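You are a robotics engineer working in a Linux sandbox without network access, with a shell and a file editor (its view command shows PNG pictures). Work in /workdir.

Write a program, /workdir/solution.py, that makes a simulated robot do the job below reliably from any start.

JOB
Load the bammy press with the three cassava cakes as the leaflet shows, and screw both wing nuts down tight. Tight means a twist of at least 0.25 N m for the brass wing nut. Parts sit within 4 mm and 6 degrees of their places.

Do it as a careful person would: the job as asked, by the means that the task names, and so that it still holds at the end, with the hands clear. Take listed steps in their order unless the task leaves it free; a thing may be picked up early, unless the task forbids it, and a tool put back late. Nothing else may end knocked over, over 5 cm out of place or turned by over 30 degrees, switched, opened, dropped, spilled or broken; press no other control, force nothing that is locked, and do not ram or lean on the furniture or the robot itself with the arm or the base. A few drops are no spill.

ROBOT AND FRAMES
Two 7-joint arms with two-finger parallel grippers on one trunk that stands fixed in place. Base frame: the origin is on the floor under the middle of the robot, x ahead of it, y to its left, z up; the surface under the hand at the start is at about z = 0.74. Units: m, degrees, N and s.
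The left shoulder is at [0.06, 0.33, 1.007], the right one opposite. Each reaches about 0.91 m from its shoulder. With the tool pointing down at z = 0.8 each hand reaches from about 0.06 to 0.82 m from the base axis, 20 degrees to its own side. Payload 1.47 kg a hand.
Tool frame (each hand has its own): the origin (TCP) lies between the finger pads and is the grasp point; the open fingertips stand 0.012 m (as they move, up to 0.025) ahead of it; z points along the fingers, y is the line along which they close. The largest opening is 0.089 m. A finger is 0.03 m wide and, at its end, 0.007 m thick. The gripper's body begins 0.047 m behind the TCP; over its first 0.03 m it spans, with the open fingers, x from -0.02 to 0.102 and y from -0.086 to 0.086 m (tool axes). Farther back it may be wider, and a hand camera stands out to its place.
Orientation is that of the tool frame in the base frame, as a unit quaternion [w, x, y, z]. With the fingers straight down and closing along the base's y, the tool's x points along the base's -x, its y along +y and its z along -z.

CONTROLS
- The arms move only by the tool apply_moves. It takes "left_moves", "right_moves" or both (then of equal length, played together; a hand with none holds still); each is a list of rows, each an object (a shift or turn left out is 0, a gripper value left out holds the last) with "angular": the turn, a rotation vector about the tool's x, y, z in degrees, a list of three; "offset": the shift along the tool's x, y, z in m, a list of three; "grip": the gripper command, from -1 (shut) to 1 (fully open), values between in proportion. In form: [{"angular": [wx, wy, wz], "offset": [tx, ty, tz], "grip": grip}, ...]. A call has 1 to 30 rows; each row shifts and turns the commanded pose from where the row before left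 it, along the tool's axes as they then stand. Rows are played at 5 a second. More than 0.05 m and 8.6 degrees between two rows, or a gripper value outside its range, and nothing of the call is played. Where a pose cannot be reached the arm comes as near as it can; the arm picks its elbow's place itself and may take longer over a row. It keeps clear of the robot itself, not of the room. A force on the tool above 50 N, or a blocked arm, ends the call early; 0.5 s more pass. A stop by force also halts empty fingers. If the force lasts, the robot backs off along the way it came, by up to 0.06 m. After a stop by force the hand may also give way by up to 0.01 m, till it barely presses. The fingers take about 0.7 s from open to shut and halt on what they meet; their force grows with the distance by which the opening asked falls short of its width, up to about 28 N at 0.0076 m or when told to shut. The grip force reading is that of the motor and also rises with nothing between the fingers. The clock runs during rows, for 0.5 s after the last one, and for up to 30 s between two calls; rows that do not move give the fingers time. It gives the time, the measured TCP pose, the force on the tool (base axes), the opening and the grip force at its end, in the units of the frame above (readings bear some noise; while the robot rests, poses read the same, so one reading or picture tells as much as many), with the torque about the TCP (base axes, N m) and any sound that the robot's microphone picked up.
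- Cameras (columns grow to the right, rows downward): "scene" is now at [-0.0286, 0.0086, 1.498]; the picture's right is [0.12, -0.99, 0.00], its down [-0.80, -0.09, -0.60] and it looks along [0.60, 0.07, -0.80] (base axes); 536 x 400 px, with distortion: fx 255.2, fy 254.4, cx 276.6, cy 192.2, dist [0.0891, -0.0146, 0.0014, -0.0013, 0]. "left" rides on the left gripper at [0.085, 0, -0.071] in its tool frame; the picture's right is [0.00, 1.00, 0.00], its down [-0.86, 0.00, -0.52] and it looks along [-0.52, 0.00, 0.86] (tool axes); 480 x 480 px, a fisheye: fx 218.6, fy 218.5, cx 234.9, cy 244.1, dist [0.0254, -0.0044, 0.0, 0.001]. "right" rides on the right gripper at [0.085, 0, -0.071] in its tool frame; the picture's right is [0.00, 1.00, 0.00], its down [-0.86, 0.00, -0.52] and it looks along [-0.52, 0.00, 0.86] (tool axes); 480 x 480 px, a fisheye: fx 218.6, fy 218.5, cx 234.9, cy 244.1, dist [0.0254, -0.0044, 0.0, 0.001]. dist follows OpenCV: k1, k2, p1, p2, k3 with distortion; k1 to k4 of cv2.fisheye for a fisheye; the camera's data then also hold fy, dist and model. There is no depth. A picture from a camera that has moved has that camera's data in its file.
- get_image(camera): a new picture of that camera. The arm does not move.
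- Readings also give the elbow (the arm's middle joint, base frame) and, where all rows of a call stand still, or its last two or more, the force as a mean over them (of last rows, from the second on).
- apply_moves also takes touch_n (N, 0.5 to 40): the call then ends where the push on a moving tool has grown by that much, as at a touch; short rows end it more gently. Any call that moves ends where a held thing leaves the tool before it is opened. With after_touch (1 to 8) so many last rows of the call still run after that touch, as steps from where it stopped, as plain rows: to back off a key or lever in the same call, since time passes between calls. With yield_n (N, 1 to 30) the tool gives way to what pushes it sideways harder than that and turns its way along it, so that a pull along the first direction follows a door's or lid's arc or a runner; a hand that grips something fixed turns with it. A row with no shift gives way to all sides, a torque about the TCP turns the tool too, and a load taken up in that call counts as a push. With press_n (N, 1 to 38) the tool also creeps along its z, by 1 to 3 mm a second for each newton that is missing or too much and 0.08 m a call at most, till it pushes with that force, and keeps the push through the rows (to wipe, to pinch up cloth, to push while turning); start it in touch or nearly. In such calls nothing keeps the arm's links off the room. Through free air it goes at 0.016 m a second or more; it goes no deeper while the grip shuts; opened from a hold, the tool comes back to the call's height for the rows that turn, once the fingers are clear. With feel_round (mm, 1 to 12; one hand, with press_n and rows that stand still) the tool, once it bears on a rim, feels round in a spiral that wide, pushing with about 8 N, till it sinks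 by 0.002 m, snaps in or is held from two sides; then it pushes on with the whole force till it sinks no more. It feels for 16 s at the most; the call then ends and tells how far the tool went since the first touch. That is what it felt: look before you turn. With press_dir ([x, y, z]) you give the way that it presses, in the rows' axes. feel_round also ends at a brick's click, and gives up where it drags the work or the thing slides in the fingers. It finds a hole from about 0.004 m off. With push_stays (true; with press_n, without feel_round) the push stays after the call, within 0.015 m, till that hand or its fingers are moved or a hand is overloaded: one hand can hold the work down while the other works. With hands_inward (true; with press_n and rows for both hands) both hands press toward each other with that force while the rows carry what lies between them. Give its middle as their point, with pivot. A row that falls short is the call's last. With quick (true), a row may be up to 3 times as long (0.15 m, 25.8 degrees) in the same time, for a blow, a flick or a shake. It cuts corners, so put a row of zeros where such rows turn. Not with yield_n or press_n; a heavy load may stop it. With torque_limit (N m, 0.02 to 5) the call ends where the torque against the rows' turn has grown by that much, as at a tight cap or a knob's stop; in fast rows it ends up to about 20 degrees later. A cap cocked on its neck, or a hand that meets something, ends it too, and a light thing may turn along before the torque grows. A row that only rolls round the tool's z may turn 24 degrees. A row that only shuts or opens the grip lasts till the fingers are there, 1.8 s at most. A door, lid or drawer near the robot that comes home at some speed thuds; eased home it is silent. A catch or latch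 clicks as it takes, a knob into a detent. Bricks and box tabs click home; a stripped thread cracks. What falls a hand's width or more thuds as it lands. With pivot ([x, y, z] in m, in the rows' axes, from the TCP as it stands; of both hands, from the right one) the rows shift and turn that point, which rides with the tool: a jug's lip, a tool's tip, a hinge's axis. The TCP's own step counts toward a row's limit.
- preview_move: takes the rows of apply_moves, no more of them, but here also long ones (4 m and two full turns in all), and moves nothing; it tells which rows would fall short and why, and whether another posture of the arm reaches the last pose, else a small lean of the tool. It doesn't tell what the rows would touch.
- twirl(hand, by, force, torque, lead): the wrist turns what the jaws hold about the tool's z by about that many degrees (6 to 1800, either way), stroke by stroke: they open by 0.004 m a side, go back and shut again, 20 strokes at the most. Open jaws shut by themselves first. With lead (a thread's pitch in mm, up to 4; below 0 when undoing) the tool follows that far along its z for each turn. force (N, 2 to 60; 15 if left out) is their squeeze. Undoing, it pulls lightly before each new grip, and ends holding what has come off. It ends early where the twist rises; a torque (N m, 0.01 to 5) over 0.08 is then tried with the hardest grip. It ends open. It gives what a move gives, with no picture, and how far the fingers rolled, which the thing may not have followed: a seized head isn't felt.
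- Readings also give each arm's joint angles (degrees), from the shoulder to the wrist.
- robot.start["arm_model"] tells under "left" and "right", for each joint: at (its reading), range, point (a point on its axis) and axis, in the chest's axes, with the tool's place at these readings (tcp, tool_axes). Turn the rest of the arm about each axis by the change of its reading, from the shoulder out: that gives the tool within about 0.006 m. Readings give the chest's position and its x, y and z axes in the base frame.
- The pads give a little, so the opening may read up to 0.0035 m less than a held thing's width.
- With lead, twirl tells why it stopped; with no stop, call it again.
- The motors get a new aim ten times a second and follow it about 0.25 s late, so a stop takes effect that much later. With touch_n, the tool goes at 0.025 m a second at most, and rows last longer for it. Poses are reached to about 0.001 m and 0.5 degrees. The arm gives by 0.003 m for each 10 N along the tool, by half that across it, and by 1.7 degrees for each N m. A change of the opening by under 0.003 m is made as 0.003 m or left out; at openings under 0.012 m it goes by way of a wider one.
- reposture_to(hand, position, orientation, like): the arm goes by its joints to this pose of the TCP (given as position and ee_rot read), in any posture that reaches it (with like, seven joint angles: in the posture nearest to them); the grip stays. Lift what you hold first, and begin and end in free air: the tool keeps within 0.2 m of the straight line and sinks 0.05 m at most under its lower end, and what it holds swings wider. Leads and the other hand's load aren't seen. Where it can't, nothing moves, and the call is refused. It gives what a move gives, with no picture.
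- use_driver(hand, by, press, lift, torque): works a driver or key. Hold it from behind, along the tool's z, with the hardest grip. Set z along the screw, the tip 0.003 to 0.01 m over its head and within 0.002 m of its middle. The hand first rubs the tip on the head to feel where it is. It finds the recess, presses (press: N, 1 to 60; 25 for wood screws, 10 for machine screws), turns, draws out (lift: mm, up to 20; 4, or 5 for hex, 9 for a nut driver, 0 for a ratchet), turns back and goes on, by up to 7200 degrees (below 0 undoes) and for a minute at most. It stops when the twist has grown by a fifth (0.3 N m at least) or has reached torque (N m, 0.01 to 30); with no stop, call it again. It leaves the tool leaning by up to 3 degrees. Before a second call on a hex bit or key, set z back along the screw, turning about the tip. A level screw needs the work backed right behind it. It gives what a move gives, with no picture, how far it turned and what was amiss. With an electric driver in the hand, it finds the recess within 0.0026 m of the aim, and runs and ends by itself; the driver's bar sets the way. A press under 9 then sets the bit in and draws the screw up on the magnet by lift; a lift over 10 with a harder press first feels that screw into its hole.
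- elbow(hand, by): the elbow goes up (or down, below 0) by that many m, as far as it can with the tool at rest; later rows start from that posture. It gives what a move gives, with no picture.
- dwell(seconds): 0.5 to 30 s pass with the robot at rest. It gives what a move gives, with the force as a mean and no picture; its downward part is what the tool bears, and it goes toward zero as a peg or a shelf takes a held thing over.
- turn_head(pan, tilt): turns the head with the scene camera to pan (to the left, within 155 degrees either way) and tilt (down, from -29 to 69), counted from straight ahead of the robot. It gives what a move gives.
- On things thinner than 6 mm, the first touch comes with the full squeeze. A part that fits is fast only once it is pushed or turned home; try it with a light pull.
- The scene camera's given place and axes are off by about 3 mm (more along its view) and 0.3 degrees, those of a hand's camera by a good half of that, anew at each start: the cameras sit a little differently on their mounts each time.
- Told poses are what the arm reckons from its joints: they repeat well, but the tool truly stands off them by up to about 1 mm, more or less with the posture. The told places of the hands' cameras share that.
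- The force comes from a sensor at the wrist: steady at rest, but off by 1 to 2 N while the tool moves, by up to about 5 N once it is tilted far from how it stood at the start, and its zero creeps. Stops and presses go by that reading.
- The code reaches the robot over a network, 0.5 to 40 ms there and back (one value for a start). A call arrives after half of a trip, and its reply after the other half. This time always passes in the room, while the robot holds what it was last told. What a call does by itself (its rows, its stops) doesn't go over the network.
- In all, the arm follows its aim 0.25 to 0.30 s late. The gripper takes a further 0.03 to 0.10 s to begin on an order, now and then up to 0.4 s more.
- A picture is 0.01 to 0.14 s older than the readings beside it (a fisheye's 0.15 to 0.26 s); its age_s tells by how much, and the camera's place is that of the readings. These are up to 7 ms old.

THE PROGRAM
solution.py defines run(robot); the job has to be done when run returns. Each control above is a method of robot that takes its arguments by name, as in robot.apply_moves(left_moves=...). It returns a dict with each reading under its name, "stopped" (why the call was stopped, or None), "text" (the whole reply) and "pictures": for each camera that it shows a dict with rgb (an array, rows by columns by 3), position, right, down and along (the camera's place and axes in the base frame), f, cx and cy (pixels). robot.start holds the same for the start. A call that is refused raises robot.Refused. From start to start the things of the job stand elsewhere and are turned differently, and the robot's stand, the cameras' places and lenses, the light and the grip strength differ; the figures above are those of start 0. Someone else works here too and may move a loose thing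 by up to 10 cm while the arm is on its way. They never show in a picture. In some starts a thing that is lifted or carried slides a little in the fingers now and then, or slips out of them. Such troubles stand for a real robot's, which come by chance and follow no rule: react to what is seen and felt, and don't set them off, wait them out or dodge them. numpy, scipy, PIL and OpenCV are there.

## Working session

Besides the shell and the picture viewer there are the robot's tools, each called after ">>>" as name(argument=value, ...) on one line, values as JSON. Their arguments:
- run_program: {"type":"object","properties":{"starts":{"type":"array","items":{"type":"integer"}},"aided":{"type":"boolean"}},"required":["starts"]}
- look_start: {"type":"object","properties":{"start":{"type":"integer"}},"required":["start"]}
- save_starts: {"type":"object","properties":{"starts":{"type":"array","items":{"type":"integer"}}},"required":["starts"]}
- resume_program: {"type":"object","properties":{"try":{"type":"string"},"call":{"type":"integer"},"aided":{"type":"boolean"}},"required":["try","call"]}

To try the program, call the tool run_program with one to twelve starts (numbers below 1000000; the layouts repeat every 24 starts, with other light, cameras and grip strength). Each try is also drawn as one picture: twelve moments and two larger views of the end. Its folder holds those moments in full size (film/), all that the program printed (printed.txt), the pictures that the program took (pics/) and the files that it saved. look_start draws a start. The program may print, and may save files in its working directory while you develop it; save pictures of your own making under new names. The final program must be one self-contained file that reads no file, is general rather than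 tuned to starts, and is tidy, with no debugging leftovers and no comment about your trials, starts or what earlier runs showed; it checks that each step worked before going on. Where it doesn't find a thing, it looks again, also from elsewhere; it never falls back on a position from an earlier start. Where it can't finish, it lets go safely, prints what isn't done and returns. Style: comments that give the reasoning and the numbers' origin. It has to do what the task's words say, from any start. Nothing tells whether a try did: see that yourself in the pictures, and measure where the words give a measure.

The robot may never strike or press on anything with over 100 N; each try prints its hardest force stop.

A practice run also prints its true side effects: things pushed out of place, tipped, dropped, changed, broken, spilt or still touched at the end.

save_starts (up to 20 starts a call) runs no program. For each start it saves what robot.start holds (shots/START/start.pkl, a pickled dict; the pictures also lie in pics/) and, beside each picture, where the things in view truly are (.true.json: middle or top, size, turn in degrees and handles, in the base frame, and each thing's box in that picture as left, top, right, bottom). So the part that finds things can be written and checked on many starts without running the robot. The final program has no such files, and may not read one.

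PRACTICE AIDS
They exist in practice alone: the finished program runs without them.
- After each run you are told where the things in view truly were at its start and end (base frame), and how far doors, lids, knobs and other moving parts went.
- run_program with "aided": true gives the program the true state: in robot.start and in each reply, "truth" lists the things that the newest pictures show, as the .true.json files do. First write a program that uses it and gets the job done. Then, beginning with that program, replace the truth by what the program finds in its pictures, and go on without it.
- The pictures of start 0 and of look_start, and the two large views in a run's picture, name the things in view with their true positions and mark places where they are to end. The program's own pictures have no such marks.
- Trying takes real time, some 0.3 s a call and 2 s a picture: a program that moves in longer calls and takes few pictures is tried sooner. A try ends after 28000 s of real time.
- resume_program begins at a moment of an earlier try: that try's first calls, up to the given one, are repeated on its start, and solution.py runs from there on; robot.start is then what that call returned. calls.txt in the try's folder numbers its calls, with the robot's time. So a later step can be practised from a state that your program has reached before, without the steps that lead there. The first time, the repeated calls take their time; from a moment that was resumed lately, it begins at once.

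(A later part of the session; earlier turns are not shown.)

>>> run_program(starts=[1,2,3,4,5,6], aided=true)

```text
start 1: the program ran to its end; ended at 78 s after 52 calls; force stops 0; side effects: none; picture: runs/007_start1/film.png
truly, at the start (base frame, m): drip pan middle [0.585, 0.39, 0.749], turned 82.0 degrees; pierced ring middle [0.725, 0.614, 0.759], turned -43.0 degrees; cassava cake middle [0.775, -0.106, 0.751], turned 117.0 degrees; wooden plunger middle [0.708, -0.403, 0.763], turned 81.0 degrees; pierced ring middle [0.776, 0.465, 0.759], turned 56.0 degrees; cassava cake middle [0.462, 0.035, 0.751], turned -8.0 degrees; wooden plunger middle [0.638, -0.315, 0.763], turned -8.0 degrees; pierced ring middle [0.359, 0.252, 0.759], turned 174.0 degrees; cassava cake middle [0.632, -0.198, 0.751], turned 47.0 degrees; wooden plunger middle [0.519, -0.453, 0.763], turned -17.0 degrees; press bar middle [0.77, 0.18, 0.751], turned -80.0 degrees; brass wing nut middle [0.478, 0.165, 0.752], turned 105.0 degrees; brass wing nut middle [0.364, 0.022, 0.752], turned 63.0 degrees; cassava board middle [0.538, -0.265, 0.746], turned -90.0 degrees
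truly, at the end (base frame, m): drip pan middle [0.585, 0.39, 0.749], turned 82.0 degrees; pierced ring middle [0.725, 0.614, 0.759], turned -43.0 degrees; cassava cake middle [0.775, -0.106, 0.751], turned 117.0 degrees; wooden plunger middle [0.708, -0.403, 0.763], turned 81.0 degrees; pierced ring middle [0.776, 0.465, 0.759], turned 56.0 degrees; cassava cake middle [0.462, 0.035, 0.751], turned -8.0 degrees; wooden plunger middle [0.638, -0.315, 0.763], turned -8.0 degrees; pierced ring middle [0.359, 0.252, 0.759], turned 174.0 degrees; cassava cake middle [0.632, -0.198, 0.751], turned 47.0 degrees; wooden plunger middle [0.519, -0.453, 0.763], turned -17.0 degrees; press bar middle [0.77, 0.18, 0.751], turned -80.0 degrees; brass wing nut middle [0.478, 0.165, 0.752], turned 105.0 degrees; brass wing nut middle [0.364, 0.022, 0.752], turned 63.0 degrees; cassava board middle [0.538, -0.265, 0.746], turned -90.0 degrees
] [1.4, -16.8, 20.4, 128.0, 6.5, 67.7, -5.3] 0 20.1 29
  looked left [ 0.3 -1.5 -1.7] [-0.18  0.27 -0.18] [1.4, -16.9, 20.4, 128.0, 6.5, 67.7, -5.3] 0 21.1 32
go left [ 0.42 -0.54  0.3 ] [-0.33 -0.09  0.37] [-1.4, 24.9, 19.5, 91.5, -9.2, 65.3, -129.5] -135 25.2 38
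  looked left [ 0.22 -0.44  0.6 ] [-0.3  -0.2   0.37] [-1.4, 24.8, 19.4, 91.6, -9.2, 65.2, -129.4] -135 26.2 41
go left [0.38 0.24 0.5 ] [-0.12  0.23  0.02] [17.9, 24.0, 12.3, 91.8, -5.3, 64.7, -41.6] -45 29.4 45
  looked left [0.38 0.24 0.6 ] [-0.12  0.23  0.02] [17.9, 24.0, 12.3, 91.9, -5.3, 64.7, -41.7] -45 30.4 48
go left [-0.38  0.16  0.5 ] [ 0.11  0.03 -0.11] [19.3, 23.6, -6.0, 91.9, 2.6, 64.6, 43.3] 45 33.8 52
  looked left [-0.48 -0.04  0.7 ] [0.11 0.03 0.15] [19.3, 23.6, -5.9, 92.0, 2.5, 64.6, 43.2] 45 34.8 55
go left [ 0.48 -0.36 -0.7 ] [ 0.02 -0.16 -0.39] [38.7, 24.1, -12.8, 92.0, 5.8, 64.5, 131.6] 135 38.0 58
  looked left [ 0.48 -0.26 -0.6 ] [ 0.02 -0.16 -0.23] [38.6, 24.1, -12.8, 92.0, 5.8, 64.5, 131.5] 135 39.0 61
go right [-0.4 -1.7 -0.3] [-0.05  0.1   0.36] [-18.1, 24.1, 5.9, 95.7, -4.0, 35.2, 2.7] 0 46.8 71
  looked right [-0.4 -1.6 -0.2] [-0.05  0.1   0.36] [-18.0, 24.1, 5.9, 95.7, -4.0, 35.2, 2.7] 0 47.8 73
go right [-0.4  0.3 -0.6] [-0.17 -0.3  -0.22] [3.5, 26.9, 15.2, 92.1, -11.2, 37.4, 6.8] 0 50.9 77
  looked right [-0.5  0.1 -0.6] [-0.17 -0.3  -0.22] [3.5, 26.9, 15.2, 92.2, -11.2, 37.4, 6.8] 0 51.9 79
go right [ 0.   0.5 -0.5] [ 0.09  0.14 -0.27] [0.1, -17.1, 21.5, 127.9, 6.8, 68.1, -6.1] 0 54.9 83
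  looked right [ 0.   0.4 -0.6] [ 0.09  0.14 -0.27] [0.1, -17.1, 21.5, 127.9, 6.8, 68.1, -6.1] 0 55.9 86
go right [ 0.36 -0.33 -0.2 ] [-0.32 -0.    0.12] [28.2, 34.7, 25.3, 78.1, -14.7, 70.7, 143.4] -135 59.8 91
  looked right [ 0.56 -0.63  0.  ] [-0.16 -0.    0.12] [28.1, 34.6, 25.3, 78.3, -14.8, 70.5, 143.3] -135 60.9 93
go right [-0.08  0.11 -0.1 ] [ 0.35  0.08 -0.15] [7.5, 37.1, 37.0, 78.5, -22.3, 71.5, 57.3] -45 64.0 96
  looked right [-0.08  0.21 -0.1 ] [ 0.35  0.08 -0.15] [7.5, 37.1, 37.0, 78.5, -22.3, 71.5, 57.4] -45 65.1 99
go right [ 0.36 -0.33 -0.5 ] [0.   0.   0.12] [10.0, 45.0, 55.9, 77.0, -36.9, 77.0, -25.2] 45 68.4 103
  looked right [ 0.36 -0.23 -0.2 ] [0.   0.   0.28] [10.1, 44.9, 55.9, 76.9, -36.9, 77.0, -25.1] 45 69.5 106
go right [0.02 0.21 0.  ] [ 0.    0.   -0.38] [-7.0, 51.2, 66.6, 76.0, -46.3, 81.5, -111.5] 135 72.6 110
  looked right [0.02 0.21 0.  ] [ 0.    0.   -0.38] [-7.0, 51.1, 66.6, 76.0, -46.3, 81.5, -111.4] 135 73.7 113
real time 118 pictures 16

start 2: the program ran to its end; ended at 75 s after 52 calls; force stops 0; side effects: none; picture: runs/007_start2/film.png
truly, at the start (base frame, m): drip pan middle [0.447, 0.215, 0.749], turned 87.0 degrees; pierced ring middle [0.654, 0.481, 0.759], turned -117.0 degrees; cassava cake middle [0.496, -0.429, 0.751], turned -131.0 degrees; wooden plunger middle [0.639, -0.535, 0.763], turned -31.0 degrees; pierced ring middle [0.903, 0.302, 0.759], turned 136.0 degrees; cassava cake middle [0.761, -0.469, 0.751], turned -51.0 degrees; wooden plunger middle [0.444, -0.024, 0.763], turned -60.0 degrees; pierced ring middle [0.572, 0.257, 0.759], turned -127.0 degrees; cassava cake middle [0.694, -0.187, 0.757], turned 136.0 degrees; wooden plunger middle [0.91, -0.353, 0.763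], turned 42.0 degrees; press bar middle [0.742, 0.043, 0.751], turned 86.0 degrees; brass wing nut middle [0.783, 0.274, 0.752], turned -150.0 degrees; brass wing nut middle [0.769, -0.317, 0.752], turned -168.0 degrees; cassava board middle [0.623, -0.31, 0.746], turned -93.0 degrees
truly, at the end (base frame, m): drip pan middle [0.447, 0.215, 0.749], turned 87.0 degrees; pierced ring middle [0.654, 0.481, 0.759], turned -117.0 degrees; cassava cake middle [0.496, -0.429, 0.751], turned -131.0 degrees; wooden plunger middle [0.639, -0.535, 0.763], turned -31.0 degrees; pierced ring middle [0.903, 0.302, 0.759], turned 136.0 degrees; cassava cake middle [0.761, -0.469, 0.751], turned -51.0 degrees; wooden plunger middle [0.444, -0.024, 0.763], turned -60.0 degrees; pierced ring middle [0.572, 0.257, 0.759], turned -127.0 degrees; cassava cake middle [0.694, -0.187, 0.757], turned 136.0 degrees; wooden plunger middle [0.91, -0.353, 0.763], turned 42.0 degrees; press bar middle [0.742, 0.043, 0.751], turned 86.0 degrees; brass wing nut middle [0.783, 0.274, 0.752], turned -150.0 degrees; brass wing nut middle [0.769, -0.317, 0.752], turned -168.0 degrees; cassava board middle [0.623, -0.31, 0.746], turned -93.0 degrees
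.8, -16.7, 20.0, 127.4, 6.0, 68.5, -5.2] 0 20.1 31
  looked left [-0.1 -0.7  0.8] [0.   0.   0.05] [1.8, -16.7, 20.0, 127.4, 6.0, 68.5, -5.2] 0 21.1 34
go left [ 0.32  0.46 -1.2 ] [0.02 0.36 0.26] [-1.4, 24.9, 19.2, 91.7, -8.6, 65.1, -129.8] -135 25.0 40
  looked left [ 0.02  0.36 -1.  ] [-0.06  0.22  0.04] [-1.4, 24.8, 19.1, 91.8, -8.5, 65.0, -129.6] -135 26.0 43
go left [ 0.08 -0.46  0.6 ] [0.04 0.25 0.02] [18.3, 23.9, 11.9, 92.0, -5.2, 64.5, -41.6] -45 29.2 47
  looked left [ 0.18 -0.26  0.6 ] [0.04 0.25 0.02] [18.2, 23.9, 12.0, 92.0, -5.2, 64.5, -41.7] -45 30.2 51
go left [-0.48  1.06  0.2 ] [ 0.    0.   -0.33] [19.5, 23.5, -6.3, 92.1, 2.8, 64.5, 43.5] 45 33.6 54
  looked left [-0.38  0.96  0.6 ] [-0.03  0.11 -0.22] [19.5, 23.5, -6.3, 92.1, 2.7, 64.5, 43.4] 45 34.6 57
go left [-0.02 -0.56 -0.1 ] [-0.09  0.07  0.18] [38.9, 24.0, -12.9, 91.9, 5.7, 64.6, 131.3] 135 37.8 61
  looked left [-0.12 -0.46  0.  ] [-0.09  0.07  0.18] [38.9, 24.0, -12.9, 92.0, 5.7, 64.6, 131.3] 135 38.8 64
go right [-0.2  1.7  0.6] [ 0.11  0.22 -0.31] [-18.8, 24.0, 7.1, 95.8, -4.8, 35.3, 2.8] 0 45.7 72
  looked right [-1.   1.7  0. ] [ 0.01  0.35 -0.33] [-18.8, 23.9, 7.1, 96.1, -4.8, 35.0, 2.8] 0 46.7 75
go right [ 1.2 -0.7  1.1] [-0.18 -0.16  0.24] [2.8, 27.1, 15.9, 91.7, -11.8, 37.6, 7.5] 0 49.1 77
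  looked right [ 0.7 -0.2  1. ] [-0.06 -0.04  0.15] [2.7, 27.1, 16.0, 91.9, -11.7, 37.5, 7.4] 0 50.1 80
go right [ 0.  -1.1  0.4] [-0.07  0.34 -0.16] [2.1, -17.1, 19.5, 128.0, 6.1, 68.0, -5.6] 0 52.2 83
  looked right [ 0.1 -1.1  0.6] [ 0.22  0.05 -0.16] [2.1, -16.8, 19.4, 127.6, 6.1, 68.5, -5.6] 0 53.3 86
go right [ 0.36  0.07 -0.9 ] [-0.33  0.32  0.12] [28.2, 35.1, 25.6, 77.7, -15.2, 71.0, 143.6] -135 57.0 90
  looked right [-0.34  0.17 -1.5 ] [-0.16  0.16 -0.04] [28.1, 34.9, 25.7, 78.0, -15.2, 70.8, 143.5] -135 58.0 93
go right [ 0.92 -0.39  0.4 ] [ 0.11 -0.01 -0.15] [7.5, 37.3, 37.1, 78.0, -22.6, 71.9, 57.3] -45 61.2 97
  looked right [ 0.82 -0.49  0.5 ] [ 0.13  0.1  -0.15] [7.5, 37.3, 37.1, 78.1, -22.6, 71.9, 57.4] -45 62.2 100
go right [ 0.06  0.77 -0.1 ] [-0.    0.16  0.36] [10.1, 45.1, 56.1, 76.8, -37.0, 76.9, -24.9] 45 65.6 104
  looked right [ 0.16  0.67 -0.1 ] [-0.    0.16  0.28] [10.1, 45.1, 56.0, 76.9, -37.0, 76.9, -24.9] 45 66.6 107
go right [0.52 0.11 0.  ] [ 0.    0.   -0.15] [-7.0, 51.3, 66.7, 75.9, -46.4, 81.6, -111.3] 135 69.8 110
  looked right [0.42 0.21 0.  ] [ 0.    0.   -0.15] [-7.0, 51.3, 66.7, 75.9, -46.4, 81.6, -111.2] 135 70.8 114
real time 118 pictures 16

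start 3: the program ran to its end; ended at 77 s after 52 calls; force stops 0; side effects: none; picture: runs/007_start3/film.png
truly, at the start (base frame, m): drip pan middle [0.599, 0.325, 0.749], turned -160.0 degrees; pierced ring middle [0.888, 0.346, 0.759], turned 172.0 degrees; cassava cake middle [0.676, -0.39, 0.751], turned -57.0 degrees; wooden plunger middle [0.576, -0.28, 0.763], turned -25.0 degrees; pierced ring middle [0.549, 0.523, 0.759], turned -44.0 degrees; cassava cake middle [0.523, -0.424, 0.758], turned -103.0 degrees; wooden plunger middle [0.467, 0.031, 0.763], turned 112.0 degrees; pierced ring middle [0.446, 0.147, 0.759], turned 55.0 degrees; cassava cake middle [0.487, -0.245, 0.763], turned -166.0 degrees; wooden plunger middle [0.763, -0.367, 0.763], turned 45.0 degrees; press bar middle [0.733, 0.02, 0.751], turned 103.0 degrees; brass wing nut middle [0.768, 0.251, 0.752], turned -13.0 degrees; brass wing nut middle [0.722, -0.221, 0.752], turned 135.0 degrees; cassava board middle [0.469, -0.331, 0.746], turned -92.0 degrees
truly, at the end (base frame, m): drip pan middle [0.599, 0.325, 0.749], turned -160.0 degrees; pierced ring middle [0.888, 0.346, 0.759], turned 172.0 degrees; cassava cake middle [0.676, -0.39, 0.751], turned -57.0 degrees; wooden plunger middle [0.576, -0.28, 0.763], turned -25.0 degrees; pierced ring middle [0.549, 0.523, 0.759], turned -44.0 degrees; cassava cake middle [0.523, -0.424, 0.758], turned -103.0 degrees; wooden plunger middle [0.467, 0.031, 0.763], turned 112.0 degrees; pierced ring middle [0.446, 0.147, 0.759], turned 55.0 degrees; cassava cake middle [0.487, -0.245, 0.763], turned -166.0 degrees; wooden plunger middle [0.763, -0.367, 0.763], turned 45.0 degrees; press bar middle [0.733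, 0.02, 0.751], turned 103.0 degrees; brass wing nut middle [0.768, 0.251, 0.752], turned -13.0 degrees; brass wing nut middle [0.722, -0.221, 0.752], turned 135.0 degrees; cassava board middle [0.469, -0.331, 0.746], turned -92.0 degrees
 -16.8, 19.7, 127.7, 6.3, 68.1, -5.3] 0 20.8 30
  looked left [ 0.3 -1.   0.1] [-0.31  0.18 -0.18] [2.0, -16.8, 19.7, 127.7, 6.3, 68.1, -5.2] 0 21.8 34
go left [-0.48 -0.04  0.3 ] [-0.36  0.02  0.37] [-1.0, 24.8, 19.0, 91.6, -8.9, 65.4, -129.7] -135 25.8 39
  looked left [-0.68  0.16  0.4 ] [-0.33 -0.09  0.26] [-1.0, 24.6, 18.9, 91.8, -8.9, 65.2, -129.5] -135 26.8 43
go left [ 0.88 -0.46 -0.1 ] [-0.16 -0.02  0.02] [18.5, 24.2, 11.7, 91.5, -5.2, 64.9, -41.7] -45 30.0 46
  looked left [ 0.88 -0.36  0.  ] [-0.16 -0.02  0.02] [18.5, 24.2, 11.8, 91.5, -5.2, 64.9, -41.7] -45 31.0 49
go left [ 0.02 -0.84 -0.1 ] [-0.03  0.11 -0.11] [19.8, 23.7, -6.4, 92.0, 2.8, 64.4, 43.4] 45 34.4 53
  looked left [0.12 0.06 0.2 ] [-0.14  0.08  0.04] [19.6, 23.5, -6.4, 92.2, 2.9, 64.2, 43.0] 45 35.4 56
go left [ 0.08  0.44 -0.3 ] [ 0.02 -0.16 -0.14] [38.9, 23.9, -13.2, 92.3, 6.0, 64.4, 131.3] 135 38.6 59
  looked left [-0.02  0.44 -0.4 ] [ 0.02 -0.16 -0.14] [38.9, 23.9, -13.1, 92.3, 6.0, 64.4, 131.3] 135 39.6 63
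go right [-0.6 -1.9 -0.6] [-0.4  -0.2   0.16] [-17.8, 24.3, 5.7, 95.3, -4.5, 35.8, 3.0] 0 47.2 72
  looked right [-0.7 -1.8 -0.8] [-0.4  -0.2   0.16] [-17.8, 24.3, 5.7, 95.3, -4.5, 35.8, 3.1] 0 48.3 74
go right [-1.1 -1.6 -0.3] [-0.06  0.2   0.02] [0.9, 26.8, 18.0, 93.1, -12.8, 36.6, 7.8] 0 50.6 77
  looked right [-1.2 -0.6  0.4] [ 0.17  0.34 -0.04] [0.8, 26.7, 18.1, 93.1, -12.6, 36.5, 7.7] 0 51.6 80
go right [0.9 0.9 1. ] [ 0.11  0.02 -0.05] [0.3, -16.7, 21.3, 127.2, 6.5, 68.5, -5.7] 0 54.6 83
  looked right [0.8 0.7 0.9] [ 0.11  0.02 -0.05] [0.3, -16.7, 21.3, 127.3, 6.6, 68.5, -5.7] 0 55.6 86
go right [ 0.76 -0.43 -1.8 ] [-0.    0.32 -0.04] [28.8, 34.7, 24.6, 78.2, -14.8, 70.5, 143.2] -135 59.4 91
  looked right [-0.04 -0.33 -2.1 ] [-0.    0.32 -0.04] [28.8, 34.7, 24.6, 78.3, -14.8, 70.5, 143.3] -135 60.5 93
go right [ 0.02 -0.09 -0.1 ] [ 0.01  0.11 -0.04] [8.0, 37.1, 36.4, 78.1, -22.2, 71.9, 57.3] -45 63.6 97
  looked right [-0.08 -0.09 -0.2 ] [-0.1   0.13 -0.04] [8.1, 37.1, 36.4, 78.1, -22.2, 71.9, 57.3] -45 64.6 100
go right [-0.34  0.27  0.4 ] [ 0.16  0.   -0.21] [10.3, 44.8, 55.6, 76.8, -36.6, 77.0, -25.7] 45 68.0 104
  looked right [-0.24 -0.03  0.6 ] [ 0.16  0.   -0.04] [10.3, 44.8, 55.6, 76.8, -36.5, 77.0, -25.5] 45 69.0 107
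go right [ 0.22  0.41 -0.2 ] [0.02 0.23 0.08] [-6.8, 51.1, 66.2, 75.7, -45.9, 81.5, -111.3] 135 72.2 110
  looked right [ 0.22  0.51 -0.2 ] [0.02 0.23 0.08] [-6.8, 51.1, 66.2, 75.8, -45.9, 81.5, -111.3] 135 73.2 113
real time 118 pictures 16

start 4: the program ran to its end; ended at 77 s after 52 calls; force stops 0; side effects: none; picture: runs/007_start4/film.png
truly, at the start (base frame, m): drip pan middle [0.539, 0.564, 0.749], turned -88.0 degrees; pierced ring middle [0.641, 0.674, 0.759], turned 144.0 degrees; cassava cake middle [0.496, 0.249, 0.751], turned 28.0 degrees; wooden plunger middle [0.413, 0.189, 0.763], turned 96.0 degrees; pierced ring middle [0.64, 0.522, 0.759], turned -5.0 degrees; cassava cake middle [0.45, -0.246, 0.751], turned -79.0 degrees; wooden plunger middle [0.651, -0.271, 0.763], turned 100.0 degrees; pierced ring middle [0.739, 0.408, 0.759], turned -150.0 degrees; cassava cake middle [0.667, -0.073, 0.751], turned 133.0 degrees; wooden plunger middle [0.802, 0.006, 0.763], turned -40.0 degrees; press bar middle [0.822, 0.527, 0.751], turned -90.0 degrees; brass wing nut middle [0.341, 0.332, 0.752], turned 170.0 degrees; brass wing nut middle [0.697, 0.165, 0.752], turned -101.0 degrees; cassava board middle [0.538, -0.115, 0.746], turned -90.0 degrees
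truly, at the end (base frame, m): drip pan middle [0.539, 0.564, 0.749], turned -88.0 degrees; pierced ring middle [0.641, 0.674, 0.759], turned 144.0 degrees; cassava cake middle [0.496, 0.249, 0.751], turned 28.0 degrees; wooden plunger middle [0.413, 0.189, 0.763], turned 96.0 degrees; pierced ring middle [0.64, 0.522, 0.759], turned -5.0 degrees; cassava cake middle [0.45, -0.246, 0.751], turned -79.0 degrees; wooden plunger middle [0.651, -0.271, 0.763], turned 100.0 degrees; pierced ring middle [0.739, 0.408, 0.759], turned -150.0 degrees; cassava cake middle [0.667, -0.073, 0.751], turned 133.0 degrees; wooden plunger middle [0.802, 0.006, 0.763], turned -40.0 degrees; press bar middle [0.822, 0.527, 0.751], turned -90.0 degrees; brass wing nut middle [0.341, 0.332, 0.752], turned 170.0 degrees; brass wing nut middle [0.697, 0.165, 0.752], turned -101.0 degrees
7.0, 20.8, 127.8, 6.7, 68.0, -5.6] 0 20.1 28
  looked left [ 0.1 -0.9 -0.5] [-0.31  0.18 -0.1 ] [0.8, -16.9, 20.8, 127.8, 6.7, 68.0, -5.6] 0 21.1 31
go left [ 0.3  -0.93 -0.1 ] [-0.22 -0.06  0.12] [-1.9, 24.9, 20.0, 91.6, -9.3, 65.2, -129.1] -135 25.1 35
  looked left [ 0.2  -0.83 -0.3 ] [-0.22 -0.06  0.12] [-1.8, 24.9, 20.0, 91.7, -9.3, 65.1, -129.2] -135 26.1 37
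go left [-0.2   0.43  0.5 ] [ 0.09 -0.07  0.01] [17.7, 24.0, 12.7, 92.0, -5.8, 64.7, -41.3] -45 29.3 41
  looked left [-0.2   0.53  0.4 ] [ 0.09 -0.07  0.01] [17.7, 24.0, 12.7, 92.0, -5.8, 64.7, -41.3] -45 30.4 43
go left [ 0.1  -0.33 -0.3 ] [-0.33 -0.09 -0.13] [18.8, 23.6, -5.5, 92.2, 2.7, 64.3, 43.4] 45 33.8 47
  looked left [ 0.1  -0.03 -0.2 ] [-0.22 -0.06  0.01] [18.8, 23.6, -5.5, 92.2, 2.6, 64.3, 43.2] 45 34.8 50
go left [-0.1  -0.07  0.6 ] [0.16 0.02 0.17] [38.2, 24.0, -12.3, 91.8, 5.6, 64.9, 131.3] 135 38.0 54
  looked left [-0.1  -0.07  0.6 ] [0.16 0.02 0.17] [38.2, 24.0, -12.3, 91.8, 5.6, 64.9, 131.2] 135 39.0 56
go right [0.2 0.2 0.7] [-0.18  0.02 -0.16] [-17.3, 24.1, 5.3, 95.4, -3.9, 35.5, 2.4] 0 46.0 65
  looked right [-0.3 -0.1  0.9] [-0.17  0.13 -0.16] [-17.4, 24.0, 5.3, 95.6, -3.9, 35.4, 2.4] 0 47.0 67
go right [ 0.8 -1.3 -0.2] [-0.21  0.17  0.21] [1.5, 27.1, 17.3, 92.3, -12.8, 36.9, 8.1] 0 50.2 70
  looked right [ 0.8 -1.2 -0.1] [-0.21  0.17  0.21] [1.6, 27.1, 17.3, 92.3, -12.8, 36.9, 8.1] 0 51.2 73
go right [ 0.9 -0.3  0.5] [-0.02  0.11  0.02] [0.8, -16.8, 20.8, 127.5, 6.3, 68.3, -5.5] 0 54.2 76
  looked right [ 1.  -0.3  0.7] [-0.05  0.22  0.02] [0.8, -16.9, 20.8, 127.5, 6.3, 68.3, -5.5] 0 55.2 79
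go right [-2.27  1.19  0.5 ] [-0.08  0.08 -0.4 ] [27.1, 34.9, 27.3, 78.2, -16.1, 70.9, 144.0] -135 59.0 83
  looked right [-2.47  0.49  0.3 ] [-0.08  0.08 -0.4 ] [27.0, 34.8, 27.4, 78.5, -16.1, 70.7, 143.8] -135 60.1 85
go right [ 0.65 -0.42 -0.7 ] [-0.14 -0.22  0.27] [8.2, 37.4, 36.2, 77.6, -22.1, 72.2, 57.4] -45 63.3 88
  looked right [ 0.55 -0.32 -0.8 ] [-0.14 -0.22  0.27] [8.2, 37.4, 36.2, 77.7, -22.1, 72.2, 57.4] -45 64.3 91
go right [-0.47  0.09  0.2 ] [ 0.08  0.24 -0.24] [10.1, 44.7, 55.6, 77.2, -36.4, 76.6, -25.6] 45 67.8 95
  looked right [-0.37 -0.11  0.4 ] [ 0.08  0.24 -0.07] [10.1, 44.6, 55.6, 77.2, -36.4, 76.6, -25.5] 45 68.9 98
go right [ 0.25 -0.32  0.3 ] [ 0.09 -0.24  0.05] [-7.0, 50.8, 66.3, 76.2, -46.1, 81.3, -111.2] 135 72.1 101
  looked right [ 0.15 -0.32  0.3 ] [ 0.09 -0.24  0.05] [-7.0, 50.8, 66.3, 76.2, -46.1, 81.3, -111.1] 135 73.1 104
real time 108 pictures 16

start 5: the program ran to its end; ended at 75 s after 52 calls; force stops 0; side effects: none; picture: runs/007_start5/film.png
truly, at the start (base frame, m): drip pan middle [0.352, 0.256, 0.749], turned 70.0 degrees; pierced ring middle [0.565, 0.582, 0.759], turned 15.0 degrees; cassava cake middle [0.398, -0.232, 0.751], turned 64.0 degrees; wooden plunger middle [0.479, 0.228, 0.763], turned -79.0 degrees; pierced ring middle [0.56, 0.449, 0.759], turned 84.0 degrees; cassava cake middle [0.543, -0.287, 0.751], turned 24.0 degrees; wooden plunger middle [0.838, -0.128, 0.763], turned 26.0 degrees; pierced ring middle [0.679, 0.492, 0.759], turned 64.0 degrees; cassava cake middle [0.638, 0.005, 0.751], turned -144.0 degrees; wooden plunger middle [0.728, -0.151, 0.763], turned 67.0 degrees; press bar middle [0.757, 0.271, 0.751], turned -90.0 degrees; brass wing nut middle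 [0.469, 0.605, 0.752], turned -123.0 degrees; brass wing nut middle [0.729, 0.043, 0.752], turned 55.0 degrees; cassava board middle [0.46, -0.132, 0.746], turned -85.0 degrees
truly, at the end (base frame, m): drip pan middle [0.352, 0.256, 0.749], turned 70.0 degrees; pierced ring middle [0.565, 0.582, 0.759], turned 15.0 degrees; cassava cake middle [0.398, -0.232, 0.751], turned 64.0 degrees; wooden plunger middle [0.479, 0.228, 0.763], turned -79.0 degrees; pierced ring middle [0.56, 0.449, 0.759], turned 84.0 degrees; cassava cake middle [0.543, -0.287, 0.751], turned 24.0 degrees; wooden plunger middle [0.838, -0.128, 0.763], turned 26.0 degrees; pierced ring middle [0.679, 0.492, 0.759], turned 64.0 degrees; cassava cake middle [0.638, 0.005, 0.751], turned -144.0 degrees; wooden plunger middle [0.728, -0.151, 0.763], turned 67.0 degrees; press bar middle [0.757, 0.271, 0.751], turned -90.0 degrees; brass wing nut middle [0.469, 0.605, 0.752], turned -123.0 degrees; brass wing nut middle [0.729, 0.043, 0.752], turned 55.0 degrees
, -17.1, 21.2, 127.7, 6.8, 68.2, -6.0] 0 20.2 29
  looked left [ 0.1 -0.5  0.7] [-0.2   0.16  0.16] [0.3, -17.1, 21.2, 127.7, 6.8, 68.2, -6.0] 0 21.2 33
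go left [ 0.12  0.16 -1.  ] [-0.06  0.22 -0.11] [-2.4, 25.1, 20.4, 91.6, -9.3, 65.2, -129.0] -135 25.2 38
  looked left [-0.08  0.16 -1.2 ] [-0.06  0.22 -0.22] [-2.4, 25.0, 20.4, 91.8, -9.3, 65.0, -128.8] -135 26.2 42
go left [-0.32  0.84  0.2 ] [0.23 0.12 0.02] [17.3, 23.8, 13.1, 92.3, -5.9, 64.4, -41.3] -45 29.4 46
  looked left [-0.32  0.84  0.1 ] [0.07 0.09 0.02] [17.3, 23.8, 13.1, 92.3, -5.9, 64.4, -41.4] -45 30.4 49
go left [ 0.92 -1.04  0.5 ] [-0.25  0.05 -0.11] [18.6, 23.7, -5.1, 91.8, 2.4, 64.5, 43.7] 45 33.8 52
  looked left [ 0.82 -0.84  0.5 ] [-0.14  0.08 -0.11] [18.6, 23.7, -5.1, 91.8, 2.3, 64.4, 43.6] 45 34.8 56
go left [-1.12  0.64 -0.7 ] [-0.16 -0.02  0.28] [38.1, 23.7, -12.0, 92.5, 5.3, 64.3, 131.4] 135 38.0 59
  looked left [-1.12  0.64 -0.6 ] [-0.16 -0.02  0.28] [38.1, 23.7, -12.0, 92.5, 5.3, 64.3, 131.4] 135 39.0 62
go right [-0.2 -0.8 -0.2] [-0.1   0.01 -0.01] [-17.5, 24.1, 5.4, 95.6, -3.8, 35.4, 2.4] 0 46.1 70
  looked right [-0.2 -0.9  0.2] [-0.09  0.12 -0.01] [-17.4, 24.1, 5.3, 95.6, -3.8, 35.3, 2.4] 0 47.1 73
go right [ 1.2 -0.7 -0.6] [-0.45  0.03  0.29] [2.2, 27.2, 16.7, 92.1, -12.8, 37.1, 8.2] 0 49.5 76
  looked right [ 0.8 -0.4 -0.6] [-0.23  0.06  0.34] [2.0, 27.1, 16.8, 92.2, -12.6, 37.0, 8.1] 0 50.5 78
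go right [ 0.3 -1.7  0.8] [ 0.31  0.18 -0.18] [1.1, -17.1, 20.2, 127.8, 6.6, 68.3, -6.1] 0 52.7 81
  looked right [ 0.7 -1.3  1.2] [ 0.36 -0.04 -0.18] [1.1, -16.8, 20.2, 127.4, 6.5, 68.6, -6.0] 0 53.7 84
go right [ 0.53 -0.8  -1.3 ] [-0.    0.16  0.34] [27.5, 34.8, 26.4, 78.5, -15.7, 70.4, 144.2] -135 57.5 88
  looked right [-0.27 -0.5  -1.4 ] [0.  0.  0.1] [27.4, 34.6, 26.5, 78.8, -15.7, 70.2, 144.0] -135 58.5 91
go right [ 0.12 -0.03  0.3 ] [-0.24 -0.09 -0.28] [7.4, 37.7, 37.7, 77.7, -23.2, 72.5, 57.6] -45 61.7 94
  looked right [ 0.02 -0.03  0.3 ] [-0.24 -0.09 -0.17] [7.4, 37.7, 37.7, 77.7, -23.2, 72.5, 57.6] -45 62.7 97
go right [ 0.43  0.5  -0.4 ] [-0.16 -0.16 -0.06] [10.6, 44.4, 54.9, 77.1, -36.3, 76.5, -25.5] 45 66.1 100
  looked right [0.13 0.4  0.1 ] [-0.32 -0.    0.1 ] [10.6, 44.3, 54.9, 77.2, -36.2, 76.5, -25.3] 45 67.1 103
go right [ 0.02  0.37 -0.4 ] [-0.22  0.14 -0.06] [-7.3, 51.6, 67.4, 76.0, -46.8, 81.7, -110.9] 135 70.3 107
  looked right [-0.08  0.37 -0.4 ] [-0.22  0.14  0.06] [-7.3, 51.6, 67.3, 76.0, -46.8, 81.7, -110.9] 135 71.3 110
real time 115 pictures 16

start 6: the program ran to its end; ended at 76 s after 52 calls; force stops 0; side effects: none; picture: runs/007_start6/film.png
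truly, at the start (base frame, m): drip pan middle [0.377, 0.502, 0.749], turned 160.0 degrees; pierced ring middle [0.714, 0.693, 0.759], turned 168.0 degrees; cassava cake middle [0.59, -0.23, 0.763], turned -101.0 degrees; wooden plunger middle [0.705, 0.067, 0.763], turned -113.0 degrees; pierced ring middle [0.756, 0.554, 0.759], turned 37.0 degrees; cassava cake middle [0.805, -0.072, 0.751], turned 30.0 degrees; wooden plunger middle [0.361, -0.012, 0.763], turned 46.0 degrees; pierced ring middle [0.796, 0.385, 0.759], turned 92.0 degrees; cassava cake middle [0.489, -0.287, 0.757], turned 165.0 degrees; wooden plunger middle [0.685, -0.286, 0.763], turned -140.0 degrees; press bar middle [0.71, 0.287, 0.751], turned -88.0 degrees; brass wing nut middle [0.372, 0.27, 0.752], turned -146.0 degrees; brass wing nut middle [0.428, 0.123, 0.752], turned 91.0 degrees; cassava board middle [0.559, -0.152, 0.746], turned -95.0 degrees
truly, at the end (base frame, m): drip pan middle [0.377, 0.502, 0.749], turned 160.0 degrees; pierced ring middle [0.714, 0.693, 0.759], turned 168.0 degrees; cassava cake middle [0.59, -0.23, 0.763], turned -101.0 degrees; wooden plunger middle [0.705, 0.067, 0.763], turned -113.0 degrees; pierced ring middle [0.756, 0.554, 0.759], turned 37.0 degrees; cassava cake middle [0.805, -0.072, 0.751], turned 30.0 degrees; wooden plunger middle [0.361, -0.012, 0.763], turned 46.0 degrees; pierced ring middle [0.796, 0.385, 0.759], turned 92.0 degrees; cassava cake middle [0.489, -0.287, 0.757], turned 165.0 degrees; wooden plunger middle [0.685, -0.286, 0.763], turned -140.0 degrees; press bar middle [0.71, 0.287, 0.751], turned -88.0 degrees; brass wing nut middle [0.372, 0.27, 0.752], turned -146.0 degrees; brass wing nut middle [0.428, 0.123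, 0.752], turned 91.0 degrees
, 128.6, 6.4, 67.2, -5.3] 0 18.9 26
  looked left [ 0.2 -0.2 -1.9] [-0.02  0.47 -0.18] [1.6, -17.1, 20.1, 128.3, 6.4, 67.5, -5.3] 0 19.9 29
go left [-0.06 -1.14 -0.3 ] [-0.22 -0.06  0.38] [-1.2, 24.8, 19.3, 91.7, -9.0, 65.1, -129.5] -135 23.9 33
  looked left [-0.46 -0.74 -0.7 ] [-0.25  0.05  0.16] [-1.2, 24.7, 19.2, 91.9, -8.9, 65.0, -129.3] -135 25.0 36
go left [ 0.26 -0.26  0.7 ] [ 0.02 -0.16  0.29] [18.3, 24.1, 12.0, 91.6, -5.5, 65.0, -41.7] -45 28.2 39
  looked left [ 0.26 -0.16  0.7 ] [ 0.02 -0.16  0.29] [18.3, 24.1, 12.0, 91.6, -5.5, 64.9, -41.8] -45 29.2 42
go left [-0.16  0.26 -1.2 ] [-0.14  0.08 -0.2 ] [19.4, 23.5, -6.2, 92.4, 2.7, 64.0, 43.5] 45 32.6 46
  looked left [-0.26  0.46 -1.2 ] [-0.06  0.22 -0.09] [19.4, 23.5, -6.1, 92.5, 2.7, 64.0, 43.4] 45 33.6 49
go left [-0.44  0.24  0.3 ] [ 0.12 -0.23  0.29] [38.6, 23.9, -12.8, 92.1, 6.0, 64.6, 130.9] 135 36.9 52
  looked left [-0.44  0.24  0.3 ] [ 0.18 -0.14  0.29] [38.6, 23.9, -12.8, 92.1, 6.0, 64.6, 130.9] 135 37.9 55
go right [ 0.6 -1.3 -0.7] [-0.33  0.03 -0.05] [-17.8, 24.4, 5.7, 95.3, -4.4, 35.5, 2.8] 0 45.0 63
  looked right [-0.3 -1.4 -0.8] [-0.33  0.03 -0.05] [-17.8, 24.2, 5.7, 95.5, -4.4, 35.4, 2.8] 0 46.1 65
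go right [ 1.4 -0.1  0.2] [ 0.07 -0.14  0.19] [1.6, 27.3, 17.3, 91.8, -12.3, 37.5, 7.6] 0 49.3 69
  looked right [ 1.4 -1.1  1.2] [ 0.07 -0.14  0.19] [1.5, 27.3, 17.3, 91.7, -12.2, 37.6, 7.4] 0 50.3 71
go right [-0.9 -0.5 -2. ] [-0.32  0.4   0.07] [1.2, -17.4, 20.6, 128.5, 6.2, 67.5, -5.3] 0 52.5 74
  looked right [ 0.3 -0.5 -1.3] [-0.27  0.18 -0.04] [1.1, -17.0, 20.6, 128.0, 6.0, 67.9, -5.3] 0 53.6 76
go right [-1.34  1.36  0.4 ] [ 0.    0.   -0.21] [27.5, 34.7, 26.7, 78.4, -15.7, 70.5, 143.9] -135 57.4 80
  looked right [-1.34  0.26 -0.4 ] [-0.16 -0.   -0.04] [27.4, 34.7, 26.7, 78.7, -15.7, 70.4, 143.9] -135 58.4 83
go right [ 0.43  1.7  -0.7 ] [ 0.1  -0.13  0.3 ] [7.3, 37.9, 37.9, 77.6, -23.1, 72.3, 58.1] -45 62.4 87
  looked right [ 0.53  1.5  -0.7 ] [ 0.1  -0.13  0.3 ] [7.2, 37.9, 37.9, 77.6, -23.1, 72.3, 58.1] -45 63.4 89
go right [-0.64 -0.64 -0.2 ] [-0.16 -0.   -0.37] [10.2, 44.2, 55.2, 77.6, -36.2, 76.3, -25.8] 45 66.9 94
  looked right [-0.54 -0.84 -0.3 ] [-0.16 -0.   -0.21] [10.2, 44.2, 55.1, 77.6, -36.2, 76.3, -25.7] 45 67.9 96
go right [-0.17  0.3   0.  ] [-0.01 -0.11  0.19] [-7.3, 51.4, 67.2, 76.2, -46.7, 81.6, -110.8] 135 71.1 100
  looked right [-0.07  0.2   0.2 ] [-0.01 -0.11  0.19] [-7.3, 51.4, 67.1, 76.2, -46.7, 81.6, -110.7] 135 72.1 102
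real time 107 pictures 16
```

```bash
cd /workdir; ls runs; cat runs/*7_start1/printed.txt; tail -qn1 runs/*/printed.txt | cut -c1-100
```

```text
002_start1
004_start0
005_start0
006_start0
007_start1
007_start2
007_start3
007_start4
007_start5
007_start6
park right [-0.4 -0.1  0. ] [ 0.  0. -0.] [-29.6, -25.6, 0.0, 136.1, 0.0, 69.5, -0.1] 0 3.5 4
park left [-0.7  0.6  0.4] [-0.08 -0.14  0.  ] [-29.4, -25.5, -0.3, 135.9, 0.0, 69.7, -0.1] 0 8.0 10
go left [ 0.8 -0.1  0. ] [-0.11  0.06 -0.16] [-21.7, 28.6, 3.0, 88.6, -2.1, 37.7, 1.4] 0 11.8 16
  looked left [0.3 0.1 0.2] [-0.13  0.17 -0.16] [-21.7, 28.5, 3.0, 88.8, -2.1, 37.6, 1.4] 0 12.8 19
go left [ 0.5  1.5 -0.5] [ 0.18 -0.41  0.06] [-2.2, 24.3, 15.4, 96.0, -10.5, 36.1, 6.4] 0 16.1 22
  looked left [ 0.5  1.5 -0.4] [ 0.18 -0.41  0.06] [-2.2, 24.3, 15.4, 96.0, -10.5, 36.1, 6.4] 0 17.1 26
go left [ 0.4 -1.3 -1.8] [-0.18  0.27 -0.18] [1.4, -16.8, 20.4, 128.0, 6.5, 67.7, -5.3] 0 20.1 29
  looked left [ 0.3 -1.5 -1.7] [-0.18  0.27 -0.18] [1.4, -16.9, 20.4, 128.0, 6.5, 67.7, -5.3] 0 21.1 32
go left [ 0.42 -0.54  0.3 ] [-0.33 -0.09  0.37] [-1.4, 24.9, 19.5, 91.5, -9.2, 65.3, -129.5] -135 25.2 38
  looked left [ 0.22 -0.44  0.6 ] [-0.3  -0.2   0.37] [-1.4, 24.8, 19.4, 91.6, -9.2, 65.2, -129.4] -135 26.2 41
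go left [0.38 0.24 0.5 ] [-0.12  0.23  0.02] [17.9, 24.0, 12.3, 91.8, -5.3, 64.7, -41.6] -45 29.4 45
  looked left [0.38 0.24 0.6 ] [-0.12  0.23  0.02] [17.9, 24.0, 12.3, 91.9, -5.3, 64.7, -41.7] -45 30.4 48
go left [-0.38  0.16  0.5 ] [ 0.11  0.03 -0.11] [19.3, 23.6, -6.0, 91.9, 2.6, 64.6, 43.3] 45 33.8 52
  looked left [-0.48 -0.04  0.7 ] [0.11 0.03 0.15] [19.3, 23.6, -5.9, 92.0, 2.5, 64.6, 43.2] 45 34.8 55
go left [ 0.48 -0.36 -0.7 ] [ 0.02 -0.16 -0.39] [38.7, 24.1, -12.8, 92.0, 5.8, 64.5, 131.6] 135 38.0 58
  looked left [ 0.48 -0.26 -0.6 ] [ 0.02 -0.16 -0.23] [38.6, 24.1, -12.8, 92.0, 5.8, 64.5, 131.5] 135 39.0 61
go right [-0.4 -1.7 -0.3] [-0.05  0.1   0.36] [-18.1, 24.1, 5.9, 95.7, -4.0, 35.2, 2.7] 0 46.8 71
  looked right [-0.4 -1.6 -0.2] [-0.05  0.1   0.36] [-18.0, 24.1, 5.9, 95.7, -4.0, 35.2, 2.7] 0 47.8 73
go right [-0.4  0.3 -0.6] [-0.17 -0.3  -0.22] [3.5, 26.9, 15.2, 92.1, -11.2, 37.4, 6.8] 0 50.9 77
  looked right [-0.5  0.1 -0.6] [-0.17 -0.3  -0.22] [3.5, 26.9, 15.2, 92.2, -11.2, 37.4, 6.8] 0 51.9 79
go right [ 0.   0.5 -0.5] [ 0.09  0.14 -0.27] [0.1, -17.1, 21.5, 127.9, 6.8, 68.1, -6.1] 0 54.9 83
  looked right [ 0.   0.4 -0.6] [ 0.09  0.14 -0.27] [0.1, -17.1, 21.5, 127.9, 6.8, 68.1, -6.1] 0 55.9 86
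go right [ 0.36 -0.33 -0.2 ] [-0.32 -0.    0.12] [28.2, 34.7, 25.3, 78.1, -14.7, 70.7, 143.4] -135 59.8 91
  looked right [ 0.56 -0.63  0.  ] [-0.16 -0.    0.12] [28.1, 34.6, 25.3, 78.3, -14.8, 70.5, 143.3] -135 60.9 93
go right [-0.08  0.11 -0.1 ] [ 0.35  0.08 -0.15] [7.5, 37.1, 37.0, 78.5, -22.3, 71.5, 57.3] -45 64.0 96
  looked right [-0.08  0.21 -0.1 ] [ 0.35  0.08 -0.15] [7.5, 37.1, 37.0, 78.5, -22.3, 71.5, 57.4] -45 65.1 99
go right [ 0.36 -0.33 -0.5 ] [0.   0.   0.12] [10.0, 45.0, 55.9, 77.0, -36.9, 77.0, -25.2] 45 68.4 103
  looked right [ 0.36 -0.23 -0.2 ] [0.   0.   0.28] [10.1, 44.9, 55.9, 76.9, -36.9, 77.0, -25.1] 45 69.5 106
go right [0.02 0.21 0.  ] [ 0.    0.   -0.38] [-7.0, 51.2, 66.6, 76.0, -46.3, 81.5, -111.5] 135 72.6 110
  looked right [0.02 0.21 0.  ] [ 0.    0.   -0.38] [-7.0, 51.1, 66.6, 76.0, -46.3, 81.5, -111.4] 135 73.7 113
real time 118 pictures 16
go left [0.35 0.55 1.05] err [ 0.0002 -0.001   0.0008] 0.58 None [-131.8, 56.4, 126.6, 121.5, -42.9,
go left [0.723 0.491 0.93 ] err [0.     0.0006 0.    ] 0.08 None [141.6, -63.6, -113.1, 47.7, -55.5,
go right [ 0.788 -0.079  0.822] err [0.     0.0006 0.0006] 0.29 None [48.7, 63.6, -47.1, 71.4, 64.8,
real time 118 pictures 16
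real time 118 pictures 16
real time 118 pictures 16
real time 108 pictures 16
real time 115 pictures 16
real time 107 pictures 16
```

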